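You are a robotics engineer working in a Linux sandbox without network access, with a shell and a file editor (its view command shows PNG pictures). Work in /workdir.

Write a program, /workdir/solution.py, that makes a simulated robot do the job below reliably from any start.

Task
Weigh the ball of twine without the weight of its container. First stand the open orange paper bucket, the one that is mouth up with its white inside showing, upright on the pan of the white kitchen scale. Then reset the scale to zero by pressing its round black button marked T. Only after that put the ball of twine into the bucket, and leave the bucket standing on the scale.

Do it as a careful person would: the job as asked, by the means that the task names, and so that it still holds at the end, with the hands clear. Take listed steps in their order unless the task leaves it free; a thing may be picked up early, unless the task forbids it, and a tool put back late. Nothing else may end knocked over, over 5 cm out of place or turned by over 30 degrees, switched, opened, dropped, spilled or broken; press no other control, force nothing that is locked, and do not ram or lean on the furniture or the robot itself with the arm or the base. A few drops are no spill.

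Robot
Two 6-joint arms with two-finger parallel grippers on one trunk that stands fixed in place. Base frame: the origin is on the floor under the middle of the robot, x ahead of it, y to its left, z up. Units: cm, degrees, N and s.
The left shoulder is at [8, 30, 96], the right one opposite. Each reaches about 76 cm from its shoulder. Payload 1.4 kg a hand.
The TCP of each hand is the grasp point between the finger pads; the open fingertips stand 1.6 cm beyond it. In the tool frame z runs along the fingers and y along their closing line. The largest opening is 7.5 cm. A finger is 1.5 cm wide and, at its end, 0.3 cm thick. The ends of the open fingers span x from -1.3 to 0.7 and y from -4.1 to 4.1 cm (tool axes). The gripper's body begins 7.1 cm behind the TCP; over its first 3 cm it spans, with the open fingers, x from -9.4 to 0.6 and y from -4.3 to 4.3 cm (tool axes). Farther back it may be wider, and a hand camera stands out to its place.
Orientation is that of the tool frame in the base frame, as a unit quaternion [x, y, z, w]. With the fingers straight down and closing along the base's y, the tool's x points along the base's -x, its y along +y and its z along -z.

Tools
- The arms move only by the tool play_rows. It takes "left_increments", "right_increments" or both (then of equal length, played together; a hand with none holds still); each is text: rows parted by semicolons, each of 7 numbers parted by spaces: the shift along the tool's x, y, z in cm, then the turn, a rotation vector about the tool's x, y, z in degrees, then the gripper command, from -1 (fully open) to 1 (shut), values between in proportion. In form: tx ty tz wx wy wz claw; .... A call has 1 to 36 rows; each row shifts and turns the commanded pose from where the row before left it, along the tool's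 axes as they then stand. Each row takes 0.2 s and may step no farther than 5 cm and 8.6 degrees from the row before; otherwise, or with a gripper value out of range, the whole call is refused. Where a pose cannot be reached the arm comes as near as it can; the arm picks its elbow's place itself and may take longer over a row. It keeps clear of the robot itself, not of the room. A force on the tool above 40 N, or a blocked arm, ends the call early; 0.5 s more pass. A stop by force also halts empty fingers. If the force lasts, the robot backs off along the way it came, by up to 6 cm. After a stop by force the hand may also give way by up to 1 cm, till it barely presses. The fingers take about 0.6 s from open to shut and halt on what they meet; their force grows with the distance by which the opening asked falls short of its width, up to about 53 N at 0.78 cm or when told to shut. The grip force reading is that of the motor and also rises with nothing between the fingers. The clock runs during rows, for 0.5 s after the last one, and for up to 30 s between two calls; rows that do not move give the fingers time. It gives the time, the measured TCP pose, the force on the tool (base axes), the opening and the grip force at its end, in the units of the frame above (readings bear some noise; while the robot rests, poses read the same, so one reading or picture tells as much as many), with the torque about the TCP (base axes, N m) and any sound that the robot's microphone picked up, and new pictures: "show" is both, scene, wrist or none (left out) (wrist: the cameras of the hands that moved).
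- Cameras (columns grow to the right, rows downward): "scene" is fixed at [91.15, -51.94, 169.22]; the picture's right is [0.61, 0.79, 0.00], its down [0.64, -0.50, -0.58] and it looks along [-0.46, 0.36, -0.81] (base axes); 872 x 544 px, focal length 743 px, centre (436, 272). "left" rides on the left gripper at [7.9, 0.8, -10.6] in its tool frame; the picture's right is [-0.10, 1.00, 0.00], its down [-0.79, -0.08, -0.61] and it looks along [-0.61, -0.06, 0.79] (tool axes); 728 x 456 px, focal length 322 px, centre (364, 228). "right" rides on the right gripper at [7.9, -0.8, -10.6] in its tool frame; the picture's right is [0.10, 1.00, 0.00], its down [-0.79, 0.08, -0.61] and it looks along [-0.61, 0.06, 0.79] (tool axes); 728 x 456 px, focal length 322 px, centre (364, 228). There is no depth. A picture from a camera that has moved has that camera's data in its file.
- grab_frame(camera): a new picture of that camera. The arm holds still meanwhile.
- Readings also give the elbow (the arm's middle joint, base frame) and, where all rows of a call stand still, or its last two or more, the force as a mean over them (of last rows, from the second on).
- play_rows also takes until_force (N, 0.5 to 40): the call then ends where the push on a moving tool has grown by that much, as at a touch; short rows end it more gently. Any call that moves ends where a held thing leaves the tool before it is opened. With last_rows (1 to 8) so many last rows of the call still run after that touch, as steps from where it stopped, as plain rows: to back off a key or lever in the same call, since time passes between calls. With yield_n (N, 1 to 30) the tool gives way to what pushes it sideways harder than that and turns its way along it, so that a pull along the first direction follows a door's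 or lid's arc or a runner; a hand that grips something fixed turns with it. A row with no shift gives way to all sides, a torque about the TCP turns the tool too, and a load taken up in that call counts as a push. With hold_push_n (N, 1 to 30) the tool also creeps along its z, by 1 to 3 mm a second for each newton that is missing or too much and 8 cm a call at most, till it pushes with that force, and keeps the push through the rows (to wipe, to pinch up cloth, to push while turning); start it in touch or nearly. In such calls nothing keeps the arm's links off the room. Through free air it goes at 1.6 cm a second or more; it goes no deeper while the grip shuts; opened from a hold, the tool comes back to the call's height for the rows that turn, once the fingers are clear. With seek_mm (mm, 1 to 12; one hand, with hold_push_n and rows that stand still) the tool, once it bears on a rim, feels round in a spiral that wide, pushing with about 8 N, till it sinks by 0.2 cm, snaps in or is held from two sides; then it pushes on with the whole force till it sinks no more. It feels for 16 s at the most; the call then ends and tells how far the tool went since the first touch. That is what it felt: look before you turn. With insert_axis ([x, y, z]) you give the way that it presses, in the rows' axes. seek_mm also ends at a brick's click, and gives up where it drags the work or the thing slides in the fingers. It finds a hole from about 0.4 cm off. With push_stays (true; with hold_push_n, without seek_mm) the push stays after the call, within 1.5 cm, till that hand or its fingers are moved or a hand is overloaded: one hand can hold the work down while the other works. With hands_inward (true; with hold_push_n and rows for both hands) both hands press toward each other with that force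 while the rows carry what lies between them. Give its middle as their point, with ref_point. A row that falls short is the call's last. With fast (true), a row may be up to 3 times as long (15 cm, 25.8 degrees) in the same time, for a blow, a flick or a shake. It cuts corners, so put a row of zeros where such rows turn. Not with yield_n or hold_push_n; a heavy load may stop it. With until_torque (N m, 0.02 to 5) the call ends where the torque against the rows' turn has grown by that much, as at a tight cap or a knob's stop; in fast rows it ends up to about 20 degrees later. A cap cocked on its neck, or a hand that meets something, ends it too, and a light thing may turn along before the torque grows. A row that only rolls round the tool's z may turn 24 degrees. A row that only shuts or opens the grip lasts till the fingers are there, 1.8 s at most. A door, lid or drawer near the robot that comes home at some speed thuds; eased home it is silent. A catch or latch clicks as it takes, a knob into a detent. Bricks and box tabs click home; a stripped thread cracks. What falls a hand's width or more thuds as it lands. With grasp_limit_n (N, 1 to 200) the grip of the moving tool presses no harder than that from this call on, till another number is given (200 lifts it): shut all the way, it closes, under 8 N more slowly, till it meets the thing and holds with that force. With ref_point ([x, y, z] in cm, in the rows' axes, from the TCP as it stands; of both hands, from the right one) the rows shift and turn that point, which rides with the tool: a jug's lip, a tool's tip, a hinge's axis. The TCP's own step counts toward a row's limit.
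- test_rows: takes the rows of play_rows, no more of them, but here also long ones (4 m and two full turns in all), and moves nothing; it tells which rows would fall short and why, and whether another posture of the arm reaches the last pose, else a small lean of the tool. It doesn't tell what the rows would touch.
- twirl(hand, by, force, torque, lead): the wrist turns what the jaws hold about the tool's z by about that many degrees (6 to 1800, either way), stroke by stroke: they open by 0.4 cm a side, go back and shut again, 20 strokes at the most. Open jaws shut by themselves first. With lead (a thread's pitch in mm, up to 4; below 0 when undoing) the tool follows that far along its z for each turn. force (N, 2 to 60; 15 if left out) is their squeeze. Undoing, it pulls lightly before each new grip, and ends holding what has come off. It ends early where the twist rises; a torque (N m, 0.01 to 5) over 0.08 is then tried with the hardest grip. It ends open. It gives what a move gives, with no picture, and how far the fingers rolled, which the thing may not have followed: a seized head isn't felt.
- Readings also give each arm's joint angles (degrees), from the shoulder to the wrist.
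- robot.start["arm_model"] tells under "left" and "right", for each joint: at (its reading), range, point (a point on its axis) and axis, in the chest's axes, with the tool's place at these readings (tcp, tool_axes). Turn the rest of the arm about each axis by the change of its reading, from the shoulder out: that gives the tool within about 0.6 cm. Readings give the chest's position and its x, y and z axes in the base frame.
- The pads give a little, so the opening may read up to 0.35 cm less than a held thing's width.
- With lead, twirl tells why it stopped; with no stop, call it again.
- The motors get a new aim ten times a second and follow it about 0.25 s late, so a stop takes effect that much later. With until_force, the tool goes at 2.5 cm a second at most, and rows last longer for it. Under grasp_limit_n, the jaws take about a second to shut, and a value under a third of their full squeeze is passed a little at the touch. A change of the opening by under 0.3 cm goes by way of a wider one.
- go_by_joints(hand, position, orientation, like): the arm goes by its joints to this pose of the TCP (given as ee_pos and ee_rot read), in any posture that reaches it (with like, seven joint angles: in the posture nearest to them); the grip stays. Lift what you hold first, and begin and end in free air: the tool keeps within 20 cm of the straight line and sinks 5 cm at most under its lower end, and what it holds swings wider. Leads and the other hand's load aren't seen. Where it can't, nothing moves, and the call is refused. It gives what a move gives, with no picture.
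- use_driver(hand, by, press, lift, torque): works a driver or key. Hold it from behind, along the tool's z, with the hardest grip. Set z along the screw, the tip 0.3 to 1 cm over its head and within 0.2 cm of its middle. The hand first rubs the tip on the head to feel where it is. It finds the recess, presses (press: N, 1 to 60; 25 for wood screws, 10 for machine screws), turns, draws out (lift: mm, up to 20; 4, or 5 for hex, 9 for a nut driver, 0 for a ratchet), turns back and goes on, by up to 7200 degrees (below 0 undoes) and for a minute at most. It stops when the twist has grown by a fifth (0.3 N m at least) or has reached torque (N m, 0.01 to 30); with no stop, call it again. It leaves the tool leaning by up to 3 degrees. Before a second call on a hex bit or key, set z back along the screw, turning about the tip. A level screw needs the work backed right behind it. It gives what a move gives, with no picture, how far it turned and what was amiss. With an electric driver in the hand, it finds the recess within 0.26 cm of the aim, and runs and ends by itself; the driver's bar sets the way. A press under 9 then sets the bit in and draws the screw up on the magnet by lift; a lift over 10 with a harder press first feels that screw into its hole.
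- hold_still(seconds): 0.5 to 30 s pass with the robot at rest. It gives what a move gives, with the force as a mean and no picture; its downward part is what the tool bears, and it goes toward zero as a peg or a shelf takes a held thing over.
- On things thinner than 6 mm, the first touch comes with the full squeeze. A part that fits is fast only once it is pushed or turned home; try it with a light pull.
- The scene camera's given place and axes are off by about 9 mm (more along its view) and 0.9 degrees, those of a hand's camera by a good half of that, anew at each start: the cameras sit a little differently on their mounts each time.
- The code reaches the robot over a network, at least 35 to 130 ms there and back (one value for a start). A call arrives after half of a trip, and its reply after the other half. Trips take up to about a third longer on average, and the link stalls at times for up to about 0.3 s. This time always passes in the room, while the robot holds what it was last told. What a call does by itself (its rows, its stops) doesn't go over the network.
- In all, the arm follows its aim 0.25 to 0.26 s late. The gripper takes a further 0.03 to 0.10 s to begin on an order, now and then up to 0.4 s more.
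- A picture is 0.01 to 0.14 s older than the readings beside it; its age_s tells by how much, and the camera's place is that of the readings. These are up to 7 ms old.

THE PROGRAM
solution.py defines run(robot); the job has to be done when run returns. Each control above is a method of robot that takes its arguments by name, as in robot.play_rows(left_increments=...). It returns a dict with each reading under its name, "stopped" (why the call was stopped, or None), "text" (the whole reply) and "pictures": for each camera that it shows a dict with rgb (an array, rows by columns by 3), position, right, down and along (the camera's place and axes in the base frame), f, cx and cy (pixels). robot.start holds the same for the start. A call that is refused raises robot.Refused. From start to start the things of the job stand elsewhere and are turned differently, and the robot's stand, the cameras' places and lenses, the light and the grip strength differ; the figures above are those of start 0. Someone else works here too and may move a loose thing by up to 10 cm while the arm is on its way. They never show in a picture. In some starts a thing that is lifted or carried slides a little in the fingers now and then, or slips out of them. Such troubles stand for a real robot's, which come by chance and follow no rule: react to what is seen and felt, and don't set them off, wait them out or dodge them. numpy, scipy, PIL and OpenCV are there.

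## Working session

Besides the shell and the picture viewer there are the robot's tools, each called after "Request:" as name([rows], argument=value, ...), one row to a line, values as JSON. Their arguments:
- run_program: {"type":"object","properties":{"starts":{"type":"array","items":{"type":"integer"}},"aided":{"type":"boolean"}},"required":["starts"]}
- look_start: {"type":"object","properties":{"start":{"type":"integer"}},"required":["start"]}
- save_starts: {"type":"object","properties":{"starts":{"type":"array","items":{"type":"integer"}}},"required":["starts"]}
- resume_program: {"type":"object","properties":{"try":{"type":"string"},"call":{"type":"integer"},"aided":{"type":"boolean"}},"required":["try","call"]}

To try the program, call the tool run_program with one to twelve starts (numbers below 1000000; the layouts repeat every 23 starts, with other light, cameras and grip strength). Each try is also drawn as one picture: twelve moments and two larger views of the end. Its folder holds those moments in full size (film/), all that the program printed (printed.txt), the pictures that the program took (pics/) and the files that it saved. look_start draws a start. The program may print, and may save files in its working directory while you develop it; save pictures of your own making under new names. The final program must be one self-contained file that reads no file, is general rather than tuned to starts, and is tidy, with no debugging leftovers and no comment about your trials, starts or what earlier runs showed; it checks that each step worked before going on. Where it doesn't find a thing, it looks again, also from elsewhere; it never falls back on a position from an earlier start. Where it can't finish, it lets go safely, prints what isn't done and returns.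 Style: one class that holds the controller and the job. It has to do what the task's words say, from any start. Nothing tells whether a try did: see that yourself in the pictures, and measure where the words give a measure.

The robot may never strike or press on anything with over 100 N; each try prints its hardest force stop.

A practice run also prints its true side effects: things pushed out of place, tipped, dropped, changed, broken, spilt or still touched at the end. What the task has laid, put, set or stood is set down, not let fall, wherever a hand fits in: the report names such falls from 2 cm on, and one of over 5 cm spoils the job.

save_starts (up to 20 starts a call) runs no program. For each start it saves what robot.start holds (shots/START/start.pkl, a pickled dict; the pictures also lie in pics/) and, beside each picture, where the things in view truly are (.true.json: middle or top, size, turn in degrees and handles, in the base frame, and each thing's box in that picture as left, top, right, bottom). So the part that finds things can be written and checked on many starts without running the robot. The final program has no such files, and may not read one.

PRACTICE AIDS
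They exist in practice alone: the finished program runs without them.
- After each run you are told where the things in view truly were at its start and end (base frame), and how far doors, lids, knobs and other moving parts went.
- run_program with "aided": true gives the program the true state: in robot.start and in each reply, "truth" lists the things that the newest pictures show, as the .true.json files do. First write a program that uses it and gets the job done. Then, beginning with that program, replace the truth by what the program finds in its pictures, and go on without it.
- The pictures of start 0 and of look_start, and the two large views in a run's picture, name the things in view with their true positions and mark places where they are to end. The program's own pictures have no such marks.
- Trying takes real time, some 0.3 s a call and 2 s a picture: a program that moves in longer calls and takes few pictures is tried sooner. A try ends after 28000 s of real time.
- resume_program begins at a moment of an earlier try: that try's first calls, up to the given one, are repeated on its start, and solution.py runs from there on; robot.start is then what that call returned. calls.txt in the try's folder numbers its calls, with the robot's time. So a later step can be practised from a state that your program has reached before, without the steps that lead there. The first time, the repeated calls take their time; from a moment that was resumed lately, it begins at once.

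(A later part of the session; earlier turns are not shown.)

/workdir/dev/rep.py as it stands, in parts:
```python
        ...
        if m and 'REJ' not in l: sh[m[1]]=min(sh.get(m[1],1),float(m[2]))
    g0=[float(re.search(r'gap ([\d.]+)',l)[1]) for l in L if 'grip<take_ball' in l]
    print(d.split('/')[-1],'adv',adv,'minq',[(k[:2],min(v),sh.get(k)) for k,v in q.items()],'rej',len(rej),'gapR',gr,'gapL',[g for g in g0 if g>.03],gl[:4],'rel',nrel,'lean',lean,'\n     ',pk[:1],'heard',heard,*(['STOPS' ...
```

```bash
cd /workdir/dev; for s in 1 4 18 22 5; do echo S$s; awk '/DROP/{f=1} f' ../runs/014_start$s/dev.txt | grep -E "DROP|^ +ball|close_round|spread_in|lower_ball<put|PEEK|==|take_ball<put|STOP" | grep -v "reach<hover" | cut -c1-150 | sed 's/<put_ball//; s/nudge<//; s/<take_ball//; s/slant \[[^]]*\]//' | head -20; done
```

```text
S1
DROP at 0.3
 103.8 l lower_ball [51.7  5.2 87.7] tilt 22 err [-0.2  0.2  0.1] r0.9 F[-0.  0.  0.] gap 0.85 
 105.2 l lower_ball [51.9  5.  85.1] tilt 22 err [0.  0.1 0.7] r0.4 F[-1.  0.  4.] gap 0.85 
   PEEK ('bucket', [52.3, 5.2, 84.0], 0) ('scale', [50.1, 5.0, 75.9], 0) ('ball', [52.1, 5.3, 81.3], 1)
   PEEK ('bucket', [52.3, 5.1, 84.0], 0) ('scale', [50.1, 5.0, 75.9], 0) ('ball', [52.0, 5.1, 81.3], 0)
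 111.9 l lower_ball [ 50.9   5.6 102.6] tilt 34 err [ 0.2  0.2 -0.7] r0.8 F[-3.  3. -4.] gap 2.59 
== advance {'placed': True, 'presses': 1, 'tared': True} cpu 14
S4
DROP at 0.6
== advance {'placed': True, 'presses': 1, 'tared': True} cpu 16
       ball [45.8  8.1 78.3] q0.91 sh1.00 [0.98 1.  ] lean 0.1  true-err [-0.6  0.7 -0.3] tilt 0 
       ball [45.8  8.1 78.5] q0.93 sh1.00 [1. 1.] lean 0.1  true-err [-0.6  0.7 -0.1] tilt 0 
 120.0 l grip<spread_in_hole [38.3 12.8 99.4] tilt 10 err [0.1 0.1 0.2] r0.5 F[1. 1. 1.] gap 0.03 
       ball [46.   8.  78.4] q0.89 sh0.88 [0.95 1.  ] lean 0.1  true-err [-0.4  0.6 -0.2] tilt 0 
       ball [46.   7.8 78.4] q0.89 sh1.00 [0.95 1.  ] lean 0.2  true-err [-0.4  0.4 -0.2] tilt 0 
 124.9 l grip<spread_in_hole [45.1  8.3 84.9] tilt 28 err [ 0.3 -0.   0.6] r0.3 F[-0.  1.  2.] gap 0.03 
 127.3 l spread_in_hole [45.   8.2 81.7] tilt 28 err [ 0.8 -0.3  1.1] r1.8 F[-0.  2.  3.] gap 0.03 
 132.9 l grip<spread_in_hole [45.   8.2 81.7] tilt 28 err [ 1.  -0.5  1.2] r2.4 F[-0.  1.  4.] gap 0.88 
 133.9 l grip<spread_in_hole [45.   8.2 81.7] tilt 28 err [ 0.9 -0.4  1.1] r2.3 F[1. 1. 1.] gap 0.0 
 134.7 l spread_in_hole [45.   8.2 81.4] tilt 28 err [ 0.9 -0.4  1.3] r2.3 F[1. 0. 4.] gap 0.0 
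 140.3 l grip<spread_in_hole [45.   8.2 81.4] tilt 28 err [ 0.9 -0.5  1.4] r2.5 F[-1.  1.  4.] gap 0.75 
 142.1 l take_ball [45.9  7.6 87. ] tilt 28 err [-0.5  0.4 -1.2] r2.2 F[-0.  1. -4.] gap 0.76 
       ball [45.4  7.9 81.4] q0.73 sh0.60 [0.85 0.33] lean 0.0  true-err [-0.2  0.1 -0.1] tilt 3 
 150.3 l lower_ball [50.8 -6.1 87.3] tilt 32 err [-0.2  0.4  0.2] r0.9 F[-3.  3.  1.] gap 0.81 
 151.7 l lower_ball [51.1 -6.5 84.7] tilt 32 err [0.  0.2 0.9] r0.2 F[ 1. -1.  3.] gap 0.81 
   PEEK ('bucket', [50.7, -6.4, 84.0], 0) ('scale', [49.3, -6.9, 75.9], 0) ('ball', [51.7, -6.9, 81.4], 5)
   PEEK ('bucket', [50.7, -6.4, 84.0], 0) ('scale', [49.3, -6.9, 75.9], 0) ('ball', [51.6, -6.7, 81.3], 0)
 159.3 l lower_ball [ 50.1  -5.6 102.1] tilt 44 err [ 0.3  0.1 -0.9] r1.1 F[ 9. -8.  4.] gap 2.6 
S18
DROP at 0.3
== advance {'placed': True, 'presses': 1, 'tared': True} cpu 14
       ball [48.8 15.9 78.2] q0.89 sh1.00 [0.94 1.  ] lean 0.1  true-err [-0.7  0.  -0.4] tilt 0 
       ball [48.9 15.8 78.4] q0.93 sh1.00 [1. 1.] lean 0.1  true-err [-0.6 -0.1 -0.2] tilt 0 
 115.0 l grip<spread_in_hole [40.6 19.1 99.4] tilt 10 err [0.2 0.  0.1] r0.5 F[ 0. -0. -2.] gap 0.0 
       ball [49.  15.8 78.9] q0.87 sh0.85 [0.92 1.  ] lean 0.1  true-err [-0.5 -0.1  0.3] tilt 0 
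       ball [49.1 15.8 78.9] q0.88 sh0.96 [0.94 0.99] lean 0.2  true-err [-0.4 -0.1  0.3] tilt 0 
 120.1 l grip<spread_in_hole [48.1 15.8 85.7] tilt 28 err [0.2 0.3 0.2] r0.4 F[0. 1. 1.] gap 0.0 
 122.2 l spread_in_hole [48.1 15.7 82.6] tilt 28 err [0.6 0.1 0.9] r1.2 F[-1.  0.  2.] gap 0.0 
 127.8 l grip<spread_in_hole [48.1 15.7 82.6] tilt 28 err [0.7 0.1 0.9] r1.4 F[-0.  1.  3.] gap 1.01 
 128.8 l grip<spread_in_hole [48.1 15.7 82.6] tilt 28 err [0.7 0.1 0.8] r1.6 F[-0.  0.  2.] gap 0.0 
 129.6 l spread_in_hole [48.1 15.7 82.3] tilt 28 err [0.8 0.1 1. ] r1.7 F[ 3. -2.  3.] gap 0.0 
 135.2 l grip<spread_in_hole [48.1 15.7 82.3] tilt 28 err [0.8 0.1 1. ] r2.0 F[ 2. -0.  4.] gap 0.86 
 136.1 l grip<spread_in_hole [48.1 15.7 82.3] tilt 28 err [ 0.8 -0.2  1. ] r2.1 F[-2.  1.  3.] gap 0.01 
 136.9 l spread_in_hole [48.1 15.7 82. ] tilt 28 err [ 0.8 -0.2  1.3] r2.1 F[0. 0. 4.] gap 0.01 
 142.5 l grip<spread_in_hole [48.1 15.7 82. ] tilt 28 err [ 0.8 -0.2  1.3] r2.1 F[-1.  0.  5.] gap 0.84 
 144.2 l take_ball [48.8 15.5 87.5] tilt 28 err [-0.5  0.3 -1.3] r2.0 F[ 0. -0. -4.] gap 0.83 
       ball [48.5 15.9 82. ] q0.71 sh0.60 [0.82 0.33] lean 0.1  true-err [-0.1 -0.2  0.4] tilt 3 
 152.7 l lower_ball [56.3  3.5 87.8] tilt 30 err [-0.3  0.2 -0.3] r0.9 F[-12.   6.  -4.] gap 0.84 
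 154.1 l lower_ball [56.6  3.3 85.2] tilt 30 err [-0.2  0.2  0.9] r0.3 F[-4.  1.  3.] gap 0.87 
S22
DROP at 0.3
== advance {'placed': True, 'presses': 1, 'tared': True} cpu 16
       ball [58.2 23.3 78. ] q0.92 sh1.00 [1. 1.] lean 0.1  true-err [-0.5  0.2 -0.6] tilt 180 
       ball [58.1 23.2 78.3] q0.93 sh1.00 [1. 1.] lean 0.1  true-err [-0.6  0.1 -0.3] tilt 180 
 111.9 l grip<spread_in_hole [47.7 25.2 98.3] tilt 15 err [ 0.  -0.   0.2] r0.5 F[-4.  0. -1.] gap 0.01 
       ball [58.4 23.  78.7] q0.93 sh1.00 [1. 1.] lean 0.1  true-err [-0.3 -0.1  0.1] tilt 180 
       ball [58.4 23.  78.7] q0.86 sh0.90 [0.91 1.  ] lean 0.2  true-err [-0.3 -0.1  0.1] tilt 180 
 118.0 l grip<spread_in_hole [57.7 23.  85.3] tilt 22 err [-0.   0.2  0.2] r0.3 F[-6.  1. -1.] gap 0.01 
 120.2 l spread_in_hole [57.8 22.9 82.5] tilt 22 err [0.3 0.1 0.8] r0.9 F[ 0. -1.  2.] gap 0.01 
 125.7 l grip<spread_in_hole [57.8 22.9 82.5] tilt 22 err [0.5 0.  0.8] r1.4 F[ 2. -1.  3.] gap 0.99 
 126.9 l grip<spread_in_hole [57.8 22.9 82.5] tilt 22 err [0.5 0.  0.8] r1.4 F[-4.  1.  1.] gap 0.01 
 127.7 l spread_in_hole [57.8 22.9 82.2] tilt 22 err [0.4 0.1 0.9] r1.2 F[ 6. -1.  2.] gap 0.01 
 133.7 l grip<spread_in_hole [57.8 22.9 82.2] tilt 22 err [0.6 0.1 1. ] r1.6 F[3. 0. 0.] gap 0.87 
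 134.7 l grip<spread_in_hole [57.8 22.9 82.2] tilt 22 err [0.6 0.1 1.1] r1.5 F[ 1. -0.  1.] gap 0.0 
 135.4 l spread_in_hole [57.8 22.9 81.9] tilt 22 err [0.4 0.1 0.9] r1.4 F[ 2. -0.  3.] gap 0.0 
 141.0 l grip<spread_in_hole [57.8 22.9 81.9] tilt 22 err [0.4 0.1 0.9] r1.4 F[-1. -0.  2.] gap 0.51 
 142.8 l take_ball [58.2 22.9 87.1] tilt 22 err [-0.3  0.1 -0.7] r0.8 F[-4.  0. -3.] gap 0.55 
       ball [58.2 23.2 82.3] q0.88 sh0.56 [1. 0.] lean 0.0  true-err [ 0.  -0.   0.1] tilt 179 
 150.7 l lower_ball [53.2  5.8 87.5] tilt 22 err [-0.4  0.2 -0. ] r0.2 F[-1.  0. -0.] gap 0.57 
 152.2 l lower_ball [53.7  5.6 84.9] tilt 22 err [-0.2 -0.1  0.8] r0.3 F[ 4. -4.  2.] gap 0.57 
S5
DROP at 1.0
== advance {'placed': True, 'presses': 1, 'tared': True} cpu 14
       ball [73.2 18.4 79.3] q0.39 sh0.88 [0.35 0.54] lean 0.1  true-err [10.4  3.1  0.7] tilt 83 REJECTED
       ball [61.7 14.6 79.6] q0.90 sh1.00 [1.   0.91] lean 77.9  true-err [-1.1 -0.7  1. ] tilt 83 
       ball [62.2 14.6 78.7] q0.70 sh0.67 [0.78 0.  ] lean 46.0  true-err [-0.6 -0.7  0.1] tilt 83 
 123.2 l grip<close_round_ball [50.  18.4 98.9] tilt 20 err [-0.1  0.2  0.4] r0.7 F[-5.  2. -2.] gap 7.47 
       ball [62.7 15.2 78.7] q0.72 sh0.67 [0.81 0.  ] lean 48.9  true-err [-0.1 -0.1  0.1] tilt 83 
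       ball [62.8 15.3 78.6] q0.68 sh0.67 [0.76 0.  ] lean 53.3  true-err [-0.  0. -0.] tilt 83 
       ball [62.7 15.3 78.7] q0.64 sh0.67 [0.72 0.  ] lean 55.4  true-err [-0.1  0.   0.1] tilt 83 
 131.7 l close_round_ball [60.5 17.2 82.7] tilt 38 err [ 0.2 -0.2  0.9] r0.7 F[-1. -1.  2.] gap 7.47 
 133.9 l close_round_ball [63.5 15.5 78.3] tilt 38 err [ 0.1 -0.1  0.7] r1.3 F[-8.  2.  2.] gap 7.47 
 135.3 l grip<close_round_ball [63.5 15.5 78.3] tilt 38 err [0.3 0.  0.7] r0.7 F[-9.  0.  2.] gap 6.55 
 137.1 l take_ball [63.7 15.5 83.3] tilt 38 err [-0.7  0.3 -1.7] r2.5 F[10. -1. -2.] gap 6.05 
 146.9 l lower_ball [62.1  0.1 86.2] tilt 46 err [-0.3  0.5 -0.3] r1.5 F[-12.   6.  -1.] gap 5.95 
 148.3 l lower_ball [62.4 -0.4 83.6] tilt 44 err [-0.3  0.5 -0.1] r1.1 F[-8.  5. -1.] gap 5.95 
   PEEK ('bucket', [62.2, 1.4, 84.0], 0) ('scale', [60.0, 0.9, 75.9], 0) ('ball', [62.8, -0.1, 83.0], 86)
   PEEK ('bucket', [61.7, 0.6, 84.0], 0) ('scale', [60.0, 0.9, 75.9], 0) ('ball', [62.1, -0.1, 81.3], 83)
 152.9 l lower_ball [62.1  0.1 98.3] tilt 54 err [ 0.2  0.  -1.5] r1.5 F[-2.  2. -4.] gap 7.47 
== advance {'placed': True, 'presses': 1, 'tared': True} cpu 22
```

```bash
cd /workdir; ls; ls dev; cat mk.sh dev/mk.sh 2>/dev/null; wc dev/final.py
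```

```text
dev
pics
runs
shots
solution.py
start0
base.py
c.jpg
crop.py
e1.py
e2.py
e3.py
e4.py
final.py
final_v1.py
final_v2.py
kin.py
m0.jpg
m1.jpg
m2.jpg
m3.jpg
mk.sh
mm.py
mont.py
plan.py
rep.py
sh.py
summ.py
t1.py
t2.py
t3.py
t4.py
t5.py
t6.py
t7.py
t8.py
tail.py
tv.py
vis.py
vm.py
x1.py
x2.py
y.py
#!/bin/bash
cd /workdir/dev
if [ "$1" = final ]; then cp final.py ../solution.py; else cat final.py tail.py > ../solution.py; fi
python3 -c "import sys; sys.dont_write_bytecode=True; sys.path.insert(0,'/workdir'); import solution" && wc -l ../solution.py
  950  5546 47863 dev/final.py
```

```bash
cd /workdir/dev; sed -n 1,480p final.py
```

```text
"""Weighs a ball of twine net: the bucket goes on the scale, the scale is zeroed, the ball goes in.

Things are found by fitting their outlines to the pictures. The right hand carries the bucket by
its rim and presses T, the left hand carries the ball, and the idle hand's camera watches.
Lengths are in cm and angles in degrees.
"""
from itertools import product

import cv2
import numpy as np
from scipy.spatial.transform import Rotation

HANDS = ("left", "right")
UP, UPRIGHT, DOWNWARD = np.array([0.0, 0.0, 1.0]), np.eye(3), np.diag([-1.0, 1.0, -1.0])
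FINGERTIP = np.array([0.0, 0.0, 1.6])
OPEN, AJAR, SPREAD, SHUT = -1.0, -0.3, 0.3, 1.0
TABLE = 75.0
FREE_HEIGHT, ELBOW_ROOM, TRUNK_ROOM = TABLE + 22.0, 27.0, 25.0

# The ball's own frame lies in its middle, the others' in the middle of their foot.
# The scale's x points away from its display.
BUCKET_HEIGHT, BUCKET_FLOOR, BAND_HEIGHT, RIM_RADIUS, FOOT_RADIUS, TAPER = 14.4, 0.9, 2.5, 8.5, 6.55, 7.5
PAN_HEIGHT, PAN_HALF, PAN_CORNER = 1.8, np.array([11.0, 8.5]), 2.0
BUCKET_SEAT = np.array([1.3, 0.0, PAN_HEIGHT])
BUTTON, BUTTON_RADIUS = np.array([-8.6, -5.5, 2.05]), 0.87
DISPLAY, DISPLAY_HALF = np.array([-8.6, 0.0, PAN_HEIGHT]), np.array([1.17, 2.93])
BALL_RADIUS, BALL_HEIGHT, BALL_STRETCH, HOLE_RADIUS = 3.65, 7.2, 1.15, 1.05
HOLE = UP * BALL_HEIGHT / 2
HAND_POINTS = np.array([*product((0.6, -4.5, -9.4), (-5.5, 0, 5.5), (-6.5, -10)),
                        *product((6, 10), (-2.5, 2.5), (-9, -13))])


# ---------------------------------------------------------------- geometry

def turn(axis, angle):
    return Rotation.from_euler(axis, angle, degrees=True).as_matrix()


def unit(v):
    return v / (np.linalg.norm(v, axis=-1, keepdims=True) + 1e-9)


def level(angle):
    """Horizontal unit vectors at the given bearings."""
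    a = np.radians(angle)
    return np.stack([np.cos(a), np.sin(a), 0 * a], -1)


def around(count):
    return level((np.arange(count) + 0.5) * 360.0 / count)


def flat(v):
    return v * [1, 1, 0]


def bearing(v):
    return np.degrees(np.arctan2(v[..., 1], v[..., 0]))


def apart(a, b):
    return float(np.linalg.norm(flat(a - b)))


def slope(rotation):
    """How far a thing leans from upright."""
    return float(np.degrees(np.arccos(np.clip(rotation[2, 2], -1, 1))))


def spot(thing, point):
    """Where a point of a thing's own frame lies."""
    return thing["place"] + thing["rotation"] @ point


def upright(place):
    return dict(place=place, rotation=UPRIGHT)


def patch(middle, radius, step):
    """A level grid of places round a point."""
    x, y = np.meshgrid(*[np.arange(-radius, radius + 1e-6, step)] * 2)
    return middle + np.stack([x, y, 0 * x], -1)[np.hypot(x, y) <= radius]


def wall_radius(height):
    return FOOT_RADIUS + np.tan(np.radians(TAPER)) * height


def aim(heading, tilt, roll=0.0, lean=0.0):
    """A tool orientation: fingers down, then tilted forward along the heading and leant sideways."""
    return turn("z", heading) @ turn("x", lean) @ turn("y", -tilt) @ DOWNWARD @ turn("z", roll)


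def arm_layout(start, hand):
    """The links of an arm, in the upright plane that its first joint turns."""
    model, chest, axes = start["arm_model"][hand], start["chest position"], np.array(start["chest axes"])
    points, hinges = model["point"] @ axes + chest, model["axis"] @ axes
    wrist = points[6] + hinges[6] * ((points[5] - points[6]) @ hinges[6])
    plane = np.array([np.cross(hinges[1], UP), UP])
    links = np.diff([points[0], points[1], points[3], points[4], wrist], axis=0) @ plane.T
    return dict(base=points[0], shoulder=np.array([links[0, 0], points[1, 2]]),
                lengths=np.linalg.norm(links[1:], axis=1),
                wrist=(model["tool_axes"] @ axes) @ (wrist - model["tcp"] @ axes - chest),
                zero=model["at"][4] - bearing(links[2]) + bearing(links[3]),
                limits=np.ptp(model["range"], axis=1)[4:] / 2)


def slack(arm, position, rotation):
    """How many degrees a pose leaves to the nearest limit of the wrist; a cm of reach counts as two."""
    upper, fore, hand = arm["lengths"]
    wrist = position + rotation @ arm["wrist"]
    out, fingers = unit(flat(wrist - arm["base"])), rotation[:, 2]
    side, last = np.cross(UP, out), unit(np.array([fingers @ out, fingers[2]]))
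    span = np.array([apart(wrist, arm["base"]), wrist[2]]) - hand * last - arm["shoulder"]
    far = np.linalg.norm(span)
    forearm = bearing(span) - np.degrees(np.arccos(np.clip((far ** 2 + fore ** 2 - upper ** 2) / (2 * far * fore), -1, 1)))
    joints = [arm["zero"] + forearm - bearing(last), 1.25 * np.degrees(np.arcsin(fingers @ side)),
              np.degrees(np.arccos(np.clip(unit(side - fingers * (fingers @ side)) @ rotation[:, 1], -1, 1)))]
    return min(*(arm["limits"] - np.abs(joints)), 2 * (upper + fore - far - 0.3), 2 * (far - 13))


# ---------------------------------------------------------------- outlines
# A shape gives, for eyes (M, 1, 3) in the thing's own frame, the edges that they see.
# The contrast of an edge is the step in (lightness, redness, yellowness) from its outside
# to its inside, weighted so that a clear edge gives 1 or more.

def edge(points, tangent, outward, contrast, seen=True, bead=0.0, signed=True, weight=1.0):
    return dict(points=points, tangent=tangent, outward=outward, contrast=np.float32(contrast),
                seen=seen, bead=bead, signed=signed, weight=weight)


def circle(centre, radius, count, contrast):
    out = around(count)
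    return edge(centre + radius * out, np.cross(UP, out), out, contrast)


def rectangle(centre, half, corner, count, contrast, bead=0.0):
    points, outs = [], []
    for angle, depth, width in zip((0, 90, 180, 270), np.tile(half, 2), np.tile(half[::-1], 2)):
        out, along = level(angle), level(angle + 90)
        steps = np.linspace(-1, 1, max(2, round(count * width / half.sum() / 2)))
        points += [out * depth + along * s * (width - max(corner, 0.5)) for s in steps]
        outs += [out] * len(steps)
        if corner:
            outs.append(level(angle + 45))
            points.append(out * (depth - corner) + along * (width - corner) + outs[-1] * corner)
    return edge(centre + np.array(points), np.cross(UP, outs), np.array(outs), contrast, bead=bead)


def bucket_shape(eye):
    cosine = wall_radius(eye[..., 2]) / (np.hypot(eye[..., 0], eye[..., 1]) + 1e-6)
    half = np.degrees(np.arccos(np.clip(cosine, -1, 1)))
    walled, rim = half > 15, UP * (BUCKET_HEIGHT - 0.2)
    near = level(bearing(eye) + half * np.linspace(-0.85, 0.85, 17))
    far = level(bearing(eye) + 180 + (180 - half) * np.linspace(-0.97, 0.97, 25))
    sides = level(bearing(eye) + half * np.repeat([-1, 1], 7))
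    heights = np.tile(np.linspace(3.5, 13.0, 7), 2)[:, None]
    along = np.cross(UP, near)
    return [
        edge(rim + RIM_RADIUS * near, along, -UP, (0, -4, 0), walled, bead=0.2),
        edge(rim + RIM_RADIUS * far, np.cross(UP, far), far, (6, 4, 9), eye[..., 2] > rim[2] + 1,
             bead=0.2, signed=False),
        edge(UP * heights + wall_radius(heights) * sides, UP + sides * np.tan(np.radians(TAPER)), sides,
             (0, 4, 0), walled),
        edge(UP * BAND_HEIGHT + wall_radius(BAND_HEIGHT) * near, along, -UP, (0, 3, 0), walled, weight=0.5),
        edge(FOOT_RADIUS * near, along, -UP, (-1.5, -6, 0), walled, weight=0.5)]


SCALE_EDGES = [
    rectangle(UP * (PAN_HEIGHT - 0.3), PAN_HALF - 0.3, PAN_CORNER - 0.3, 40, (2.5, -3, 8), bead=0.3),
    rectangle(DISPLAY, DISPLAY_HALF, 0, 16, (-5, -10, 3)),
    circle(BUTTON - UP * 0.1, BUTTON_RADIUS, 12, (-2.5, 0, 0))]


def scale_shape(eye):
    return SCALE_EDGES


def ball_shape(eye):
    stretch = np.array([1, 1, BALL_STRETCH])
    share = np.minimum(BALL_RADIUS / np.linalg.norm(eye / stretch, axis=-1, keepdims=True), 0.99)
    axis, ring = unit(eye / stretch), around(32)
    first = unit(np.cross(axis, level(37.0)))
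    out = first * ring[:, :1] + np.cross(axis, first) * ring[:, 1:2]
    points = BALL_RADIUS * (axis * share + out * np.sqrt(1 - share ** 2)) * stretch
    points[..., 2] = np.clip(points[..., 2], -HOLE[2], HOLE[2])
    hole = circle(HOLE * np.sign(eye[..., 2:]), HOLE_RADIUS, 16, (-3, 0, 0))
    return [edge(points, np.cross(axis, out) * stretch, out, (0, 1.5, 3.5)),
            dict(hole, seen=np.abs(axis[..., 2]) > share[..., 0] + 0.15)]


def finger_shape(gap):
    """The outline of the two fingers' ends, in the tool frame."""
    outer = np.array([[0.6, 0.29, 1.25], [0.6, 0.38, 0.7], [0.6, 0.5, 0.0], [0.6, 0.72, -1.0]])
    inner = np.array([[0.4, 0, 1.6], [-0.55, 0, 1.55], [-1.0, 0, 0.95], [-1.7, 0, 0.3]])
    end = np.array([[0.55, 0.1, 1.6], [0.55, 0.2, 1.6]])
    edges = []
    for side in (-1, 1):
        for line, out in ((outer, (0, side, 0)), (inner, (0, -side, 0)), (end, UP)):
            line = (line + [0, gap / 2, 0]) * [1, side, 1]
            steps = np.repeat(np.diff(line, axis=0), 3, axis=0)
            points = np.repeat(line[:-1], 3, axis=0) + steps * np.resize([0.17, 0.5, 0.83], (len(steps), 1))
            edges.append(edge(points, unit(steps), np.array(out), (-2, 0, 0)))
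    return lambda eye: edges


# The shape, its frame's height over the table, the height and tilt at which a hand's camera aims
# at it, the grid step of a search, and the orientations to try at first and once it has been lost.
KINDS = dict(
    bucket=dict(shape=bucket_shape, rest=0.5, height=9.0, tilt=22, step=1.2, usual=[UPRIGHT], rare=[]),
    scale=dict(shape=scale_shape, rest=0.5, height=3.0, tilt=10, step=1.3,
               usual=[turn("z", yaw) for yaw in range(-64, 65, 8)],
               rare=[turn("z", yaw) for yaw in range(72, 289, 8)]),
    ball=dict(shape=ball_shape, rest=3.8, height=0.5, tilt=10, step=0.8, usual=[UPRIGHT],
              rare=[turn("yz", (tip, yaw)) for tip in (50, 78) for yaw in range(0, 360, 24)]))


# ---------------------------------------------------------------- vision

def camera_axes(picture):
    return np.array([picture[name] for name in ("right", "down", "along")], float)


def prepare(picture, pivot=None):
    """A view: a picture's colour features and camera. Its pose error turns about the pivot."""
    logs = np.log(cv2.GaussianBlur(picture["rgb"].astype(np.float32), (0, 0), 0.7) + 8)
    features = np.dstack([logs.mean(2), logs[..., 0] - logs[..., 1], logs[..., 1] - logs[..., 2]])
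    eye = np.array(picture["position"], float)
    return dict(features=features, soft=cv2.GaussianBlur(features, (0, 0), 1.5),
                free=np.ones(features.shape[:2], np.uint8), eye=eye, axes=camera_axes(picture),
                f=picture["f"], centre=np.array([picture["cx"], picture["cy"]]) - 0.5,
                pivot=eye if pivot is None else pivot, askew=0.0 if pivot is None else 3.0)


def straighten(view, slant):
    """The view with the camera's slant, as a fit has found it, taken out."""
    return dict(view, eye=view["pivot"] + (view["eye"] - view["pivot"]) @ slant,
                axes=view["axes"] @ slant, askew=0.3)


def depth(view, points):
    return (points - view["eye"]) @ view["axes"][2]


def pixels(view, points):
    local = (points - view["eye"]) @ view["axes"].T
    return local[..., :2] / np.maximum(local[..., 2:], 0.5) * view["f"] + view["centre"]


def sample(image, spots):
    spots = np.float32(spots)
    values = cv2.remap(image, spots.reshape(-1, spots.shape[-2], 2), None, cv2.INTER_LINEAR)
    return values.reshape(spots.shape[:-1] + image.shape[2:])


def hide(view, points, margin=4):
    """The view with the part that the hull of these points covers left out."""
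    if depth(view, points).min() < 2:
        return view
    hull = cv2.convexHull(np.int32(pixels(view, points)))
    free = cv2.fillConvexPoly(view["free"].copy(), hull, 0)
    return dict(view, free=cv2.polylines(free, [hull], True, 0, 2 * margin))


def hide_gripper(view, position, rotation, gap):
    for side in (-1, 1):
        finger = [(x, side * (gap / 2 + y), z) for x, z, thick in
                  ((0.6, 1.6, 0.3), (-0.6, 1.6, 0.3), (0.6, -6.3, 2.4), (-8.0, -6.3, 2.4)) for y in (0, thick)]
        view = hide(view, position + np.array(finger) @ rotation.T)
    half = max(gap / 2 + 2.5, 5)
    body = [(x, y, z) for x in (0.7, -9.4) for y in (-half, half) for z in (-6.3, -10)]
    return hide(view, position + np.array(body) @ rotation.T)


def hide_bucket(view, bucket):
    hull = np.vstack([around(16) * FOOT_RADIUS, around(16) * RIM_RADIUS + UP * BUCKET_HEIGHT])
    return hide(view, bucket["place"] + hull @ bucket["rotation"].T)


def trace(view, shape, places, rotation):
    """The edges of a shape at several places: points, directions across them, and which show."""
    eye = ((view["eye"] - places) @ rotation)[:, None]
    for e in shape(eye):
        across = unit(np.cross(e["tangent"], e["points"] - eye))
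        across = across * np.sign((across * e["outward"]).sum(-1, keepdims=True))
        points = (e["points"] + e["bead"] * across) @ rotation.T + places[:, None]
        yield e, points, across @ rotation.T, e["seen"] & (sample(view["free"], pixels(view, points)) > 0)


def strength(e, step):
    return step @ e["contrast"] if e["signed"] else np.linalg.norm(step * e["contrast"], axis=-1)


def match(view, shape, places, rotation, spread):
    """How well the colours on both sides of the outline agree with a shape at each place."""
    total, shown, count = 0.0, 0.0, 0
    for e, points, across, seen in trace(view, shape, places, rotation):
        inside, outside = (sample(view["soft"], pixels(view, points + s * across)) for s in (-spread, spread))
        value = np.clip(strength(e, inside - outside) * (0.7 if e["signed"] else 0.4), -0.5, 1)
        total, shown, count = total + (value * seen).sum(1), shown + seen.sum(1), count + seen.shape[1]
    return total / (shown + 0.25 * count)


def search(view, shape, places, rotations, spread, count):
    """The best few distinct poses of a shape among the given places and rotations."""
    places, poses = places[depth(view, places) > 2], []
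    if len(places):
        scores = np.array([match(view, shape, places, rotation, spread) for rotation in rotations])
        while len(poses) < count and scores.max() > 0.1:
            i, j = np.unravel_index(scores.argmax(), scores.shape)
            poses.append((places[j], rotations[i]))
            scores[:, np.linalg.norm(places - places[j], axis=1) < 4 * spread] = 0
    return poses


def find_edges(view, shape, place, rotation, reach, least):
    """For each point of the outline, the angle across it to the best edge within reach."""
    rows, grid = [], np.linspace(-1, 1, 21)
    for group, (e, points, across, seen) in enumerate(trace(view, shape, place[None], rotation)):
        points, across, seen = points[0], across[0], seen[0]
        sight, far = unit(points - view["eye"]), np.linalg.norm(points - view["eye"], axis=1)
        pixel = far / view["f"] * np.clip(sight @ view["axes"][2], 0.3, 1) ** 1.5
        span = np.maximum(reach, least * pixel)
        line = points[:, None] + (span[:, None] * grid)[..., None] * across[:, None]
        jump = (np.maximum(span / 8, 1.5 * pixel)[:, None] * across)[:, None]
        aside = (np.cross(across, sight) * 1.2 * pixel[:, None])[:, None]
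        value = strength(e, sum(side * sample(view["features"], pixels(view, line - side * jump + k * aside))
                                for side in (1, -1) for k in (-1, 0, 1)) / 3)
        for side in (1, -1):
            value = value * sample(view["free"], pixels(view, line + 1.5 * side * jump))
        best = 1 + (np.sqrt(np.maximum(value, 0)) * (1 - 0.35 * grid ** 2))[:, 1:-1].argmax(1)
        before, peak, after = (value[np.arange(len(best)), best + k] for k in (-1, 0, 1))
        fine = np.clip((after - before) / (2 * np.maximum(2 * peak - before - after, 1e-3)), -1, 1)
        rows.append(dict(points=points, across=across, seen=seen, angle=(grid[best] + 0.1 * fine) * span / far,
                         clear=seen * np.clip(2 * peak - 0.7, 0, 1), span=span / far,
                         near=(1.3 * pixel + 0.06) / far, weight=np.full(len(far), e["weight"]),
                         group=np.full(len(far), group)))
    return {key: np.concatenate([row[key] for row in rows]) for key in rows[0]}


def fit(view, shape, place, rotation, doubt, reaches=(1.4, 1.0, 0.6, 0.35, 0.2)):
    """Pulls a shape onto the edges in a view.

    The unknowns are the thing's shift (3), its turn about the base axes (3) and the camera's
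    slant about its pivot (3). `doubt` holds how far each is expected to be from zero."""
    doubt, x = np.maximum(np.array(doubt, float), 1e-4), np.zeros(9)

    def posed(y):
        own, slant = Rotation.from_rotvec(y[3:].reshape(2, 3), degrees=True).as_matrix()
        return view["pivot"] + slant @ (place + y[:3] - view["pivot"]), slant @ own @ rotation, own, slant

    def bearings(y, local, across):
        at, frame = posed(y)[:2]
        return (unit(local @ frame.T + at - view["eye"]) * across).sum(1)

    for reach in reaches:
        at, frame = posed(x)[:2]
        found = find_edges(view, shape, at, frame, reach, 3.0)
        outline, step = ((found["points"] - at) @ frame, found["across"]), np.zeros(9)
        slopes = (np.array([bearings(x + d, *outline) for d in np.eye(9) * 0.01]) - bearings(x, *outline)) / 0.01
        for width in (0.6, 0.4, 0.25, 0.25):
            miss = (step @ slopes - found["angle"]) / (width * found["span"])
            trust = found["clear"] * found["weight"] / (1 + miss ** 2) / (0.4 * found["span"]) ** 2
            step = np.linalg.solve((slopes * trust) @ slopes.T + np.diag(doubt ** -2),
                                   slopes @ (trust * found["angle"]) - x / doubt ** 2)
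        x = x + step
    at, frame, own, slant = posed(x)
    found = find_edges(view, shape, at, frame, 0.3, 4.0)
    seen, weight = found["seen"], found["weight"]
    hits = found["clear"] * (np.abs(found["angle"]) < found["near"] / weight)
    return dict(place=place + x[:3], rotation=own @ rotation, slant=slant, shown=seen.mean(),
                shares=np.bincount(found["group"], hits) / np.maximum(np.bincount(found["group"], seen), 3),
                quality=(hits * weight).sum() / ((seen * weight).sum() + 0.08 * len(seen)))


def mount_error(view, position, rotation, gap):
    """How far a hand's camera sits from its given place (tool axes), told by its own open fingers."""
    shape, results = finger_shape(gap), []
    for along in np.arange(-1.8, 2, 0.6):
        places = position + patch(UP * along, 1.8, 0.12) @ view["axes"]
        found = fit(view, shape, places[match(view, shape, places, rotation, 0.12).argmax()], rotation,
                    [0.8] * 3 + [0.3] * 3 + [0] * 3, (0.4, 0.3, 0.2, 0.1, 0.1))
        error = (position - found["place"] - (found["rotation"] - rotation) @ FINGERTIP) @ rotation
        results.append((error, found["quality"] - 0.01 * error @ error))
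    return max(results, key=lambda result: result[1])


def shows_load(view, scale):
    """Whether the display's text is longer than "0 g"; None if it can't be read."""
    across, along = np.meshgrid(np.linspace(-0.4, 0.8, 9), np.linspace(-2.7, 2.7, 55))
    spots = pixels(view, scale["place"] + (DISPLAY + np.dstack([across, along, 0 * along])) @ scale["rotation"].T)
    light = sample(view["features"], spots)[..., 0]
    ink = (np.percentile(light, 85) - light).max(1)
    if not sample(view["free"], spots).all() or ink.max() < 0.2:
        return None
    return bool(np.ptp(along[ink > 0.5 * ink.max(), 0]) > 3.3)


# ---------------------------------------------------------------- controller and job

class Weigher:
    def __init__(self, robot):
        self.robot, self.reading = robot, robot.start
        self.command = {hand: self.pose(hand) for hand in HANDS}
        self.claw = dict.fromkeys(HANDS, OPEN)
        self.arms = {hand: arm_layout(robot.start, hand) for hand in HANDS}
        self.mounts = {}
        for hand in HANDS:
            picture, (position, rotation) = robot.start["pictures"][hand], self.pose(hand)
            self.mounts[hand] = dict(place=(picture["position"] - position) @ rotation,
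                                     axes=camera_axes(picture) @ rotation, error=np.zeros(3), quality=0.65)
        self.things = {}
        self.way_back = self.loaded = None
        self.bucket_handled = self.bucket_placed = self.tared = False
        self.ball_handled = self.ball_lies = self.ball_released = False
        self.presses = 0

    # ---- moving

    def pose(self, hand):
        return (np.array(self.reading[hand + "_ee_pos"], float),
                Rotation.from_quat(self.reading[hand + "_ee_rot"]).as_matrix())

    def gap(self, hand):
        return self.reading[hand + "_finger_gap"]

    def heading(self, hand, place):
        return float(bearing(place - self.arms[hand]["base"]))

    def strain(self, hand, rotation, *positions):
        """A cost for poses near or beyond the arm's limits."""
        return 6 * max(0.0, 5 - min(slack(self.arms[hand], position, rotation) for position in positions))

    def move(self, hand, *poses, claw=None, step=3.0, **options):
        """Moves a hand along straight lines through the poses. Tells whether it got to the end."""
        if claw is not None:
            self.claw[hand] = claw
        rows, (position, rotation) = [], self.command[hand]
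        for goal, aimed in poses:
            spin = Rotation.from_matrix(rotation.T @ aimed).as_rotvec(degrees=True)
            count = int(max(np.linalg.norm(goal - position) / step, np.linalg.norm(spin) / 7)) + 1
            for _ in range(count):
                rows.append([*(goal - position) @ rotation / count, *spin / count, self.claw[hand]])
                rotation = rotation @ Rotation.from_rotvec(spin / count, degrees=True).as_matrix()
            position = goal
        for first in range(0, len(rows), 36):
            text = "; ".join(" ".join(f"{value:.4f}" for value in row) for row in rows[first:first + 36])
            self.reading = self.robot.play_rows(**{hand + "_increments": text}, **options)
            if self.reading["stopped"] or any("out of reach" in key for key in self.reading):
                self.reading = self.robot.hold_still(seconds=0.8)
                self.command[hand] = self.pose(hand)
                return False
        self.command[hand] = position, rotation
        return True

    def nudge(self, hand, shift, **options):
        position, rotation = self.command[hand]
        return self.move(hand, (position + shift, rotation), **options)

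    def grip(self, hand, claw, **options):
        self.nudge(hand, 0 * UP, claw=claw, **options)

    def reach(self, hand, position, rotation, within=2.0, **options):
        """Moves to a pose and makes up for what the soft joints leave undone. Tells whether it is there."""
        if not self.move(hand, (position, rotation), **options):
            self.move(hand, (position, rotation), step=1.5)
        for _ in range(3):
            miss = position - self.pose(hand)[0]
            if np.abs(miss).max() < within or np.linalg.norm(miss) > 5:
                break
            self.nudge(hand, 0.8 * miss)
        return np.linalg.norm(position - self.pose(hand)[0]) < within + 1

    def rise(self, hand):
        """Lifts a hand to free height, drawing it in as far as its reach asks."""
        position, rotation = self.command[hand]
        if position[2] < FREE_HEIGHT - 1:
            inward = -level(self.heading(hand, position))
            places = [flat(position) + UP * FREE_HEIGHT + inward * back for back in range(0, 16, 2)]
            self.move(hand, (min(places, key=lambda place: self.strain(hand, rotation, place)), rotation))
```

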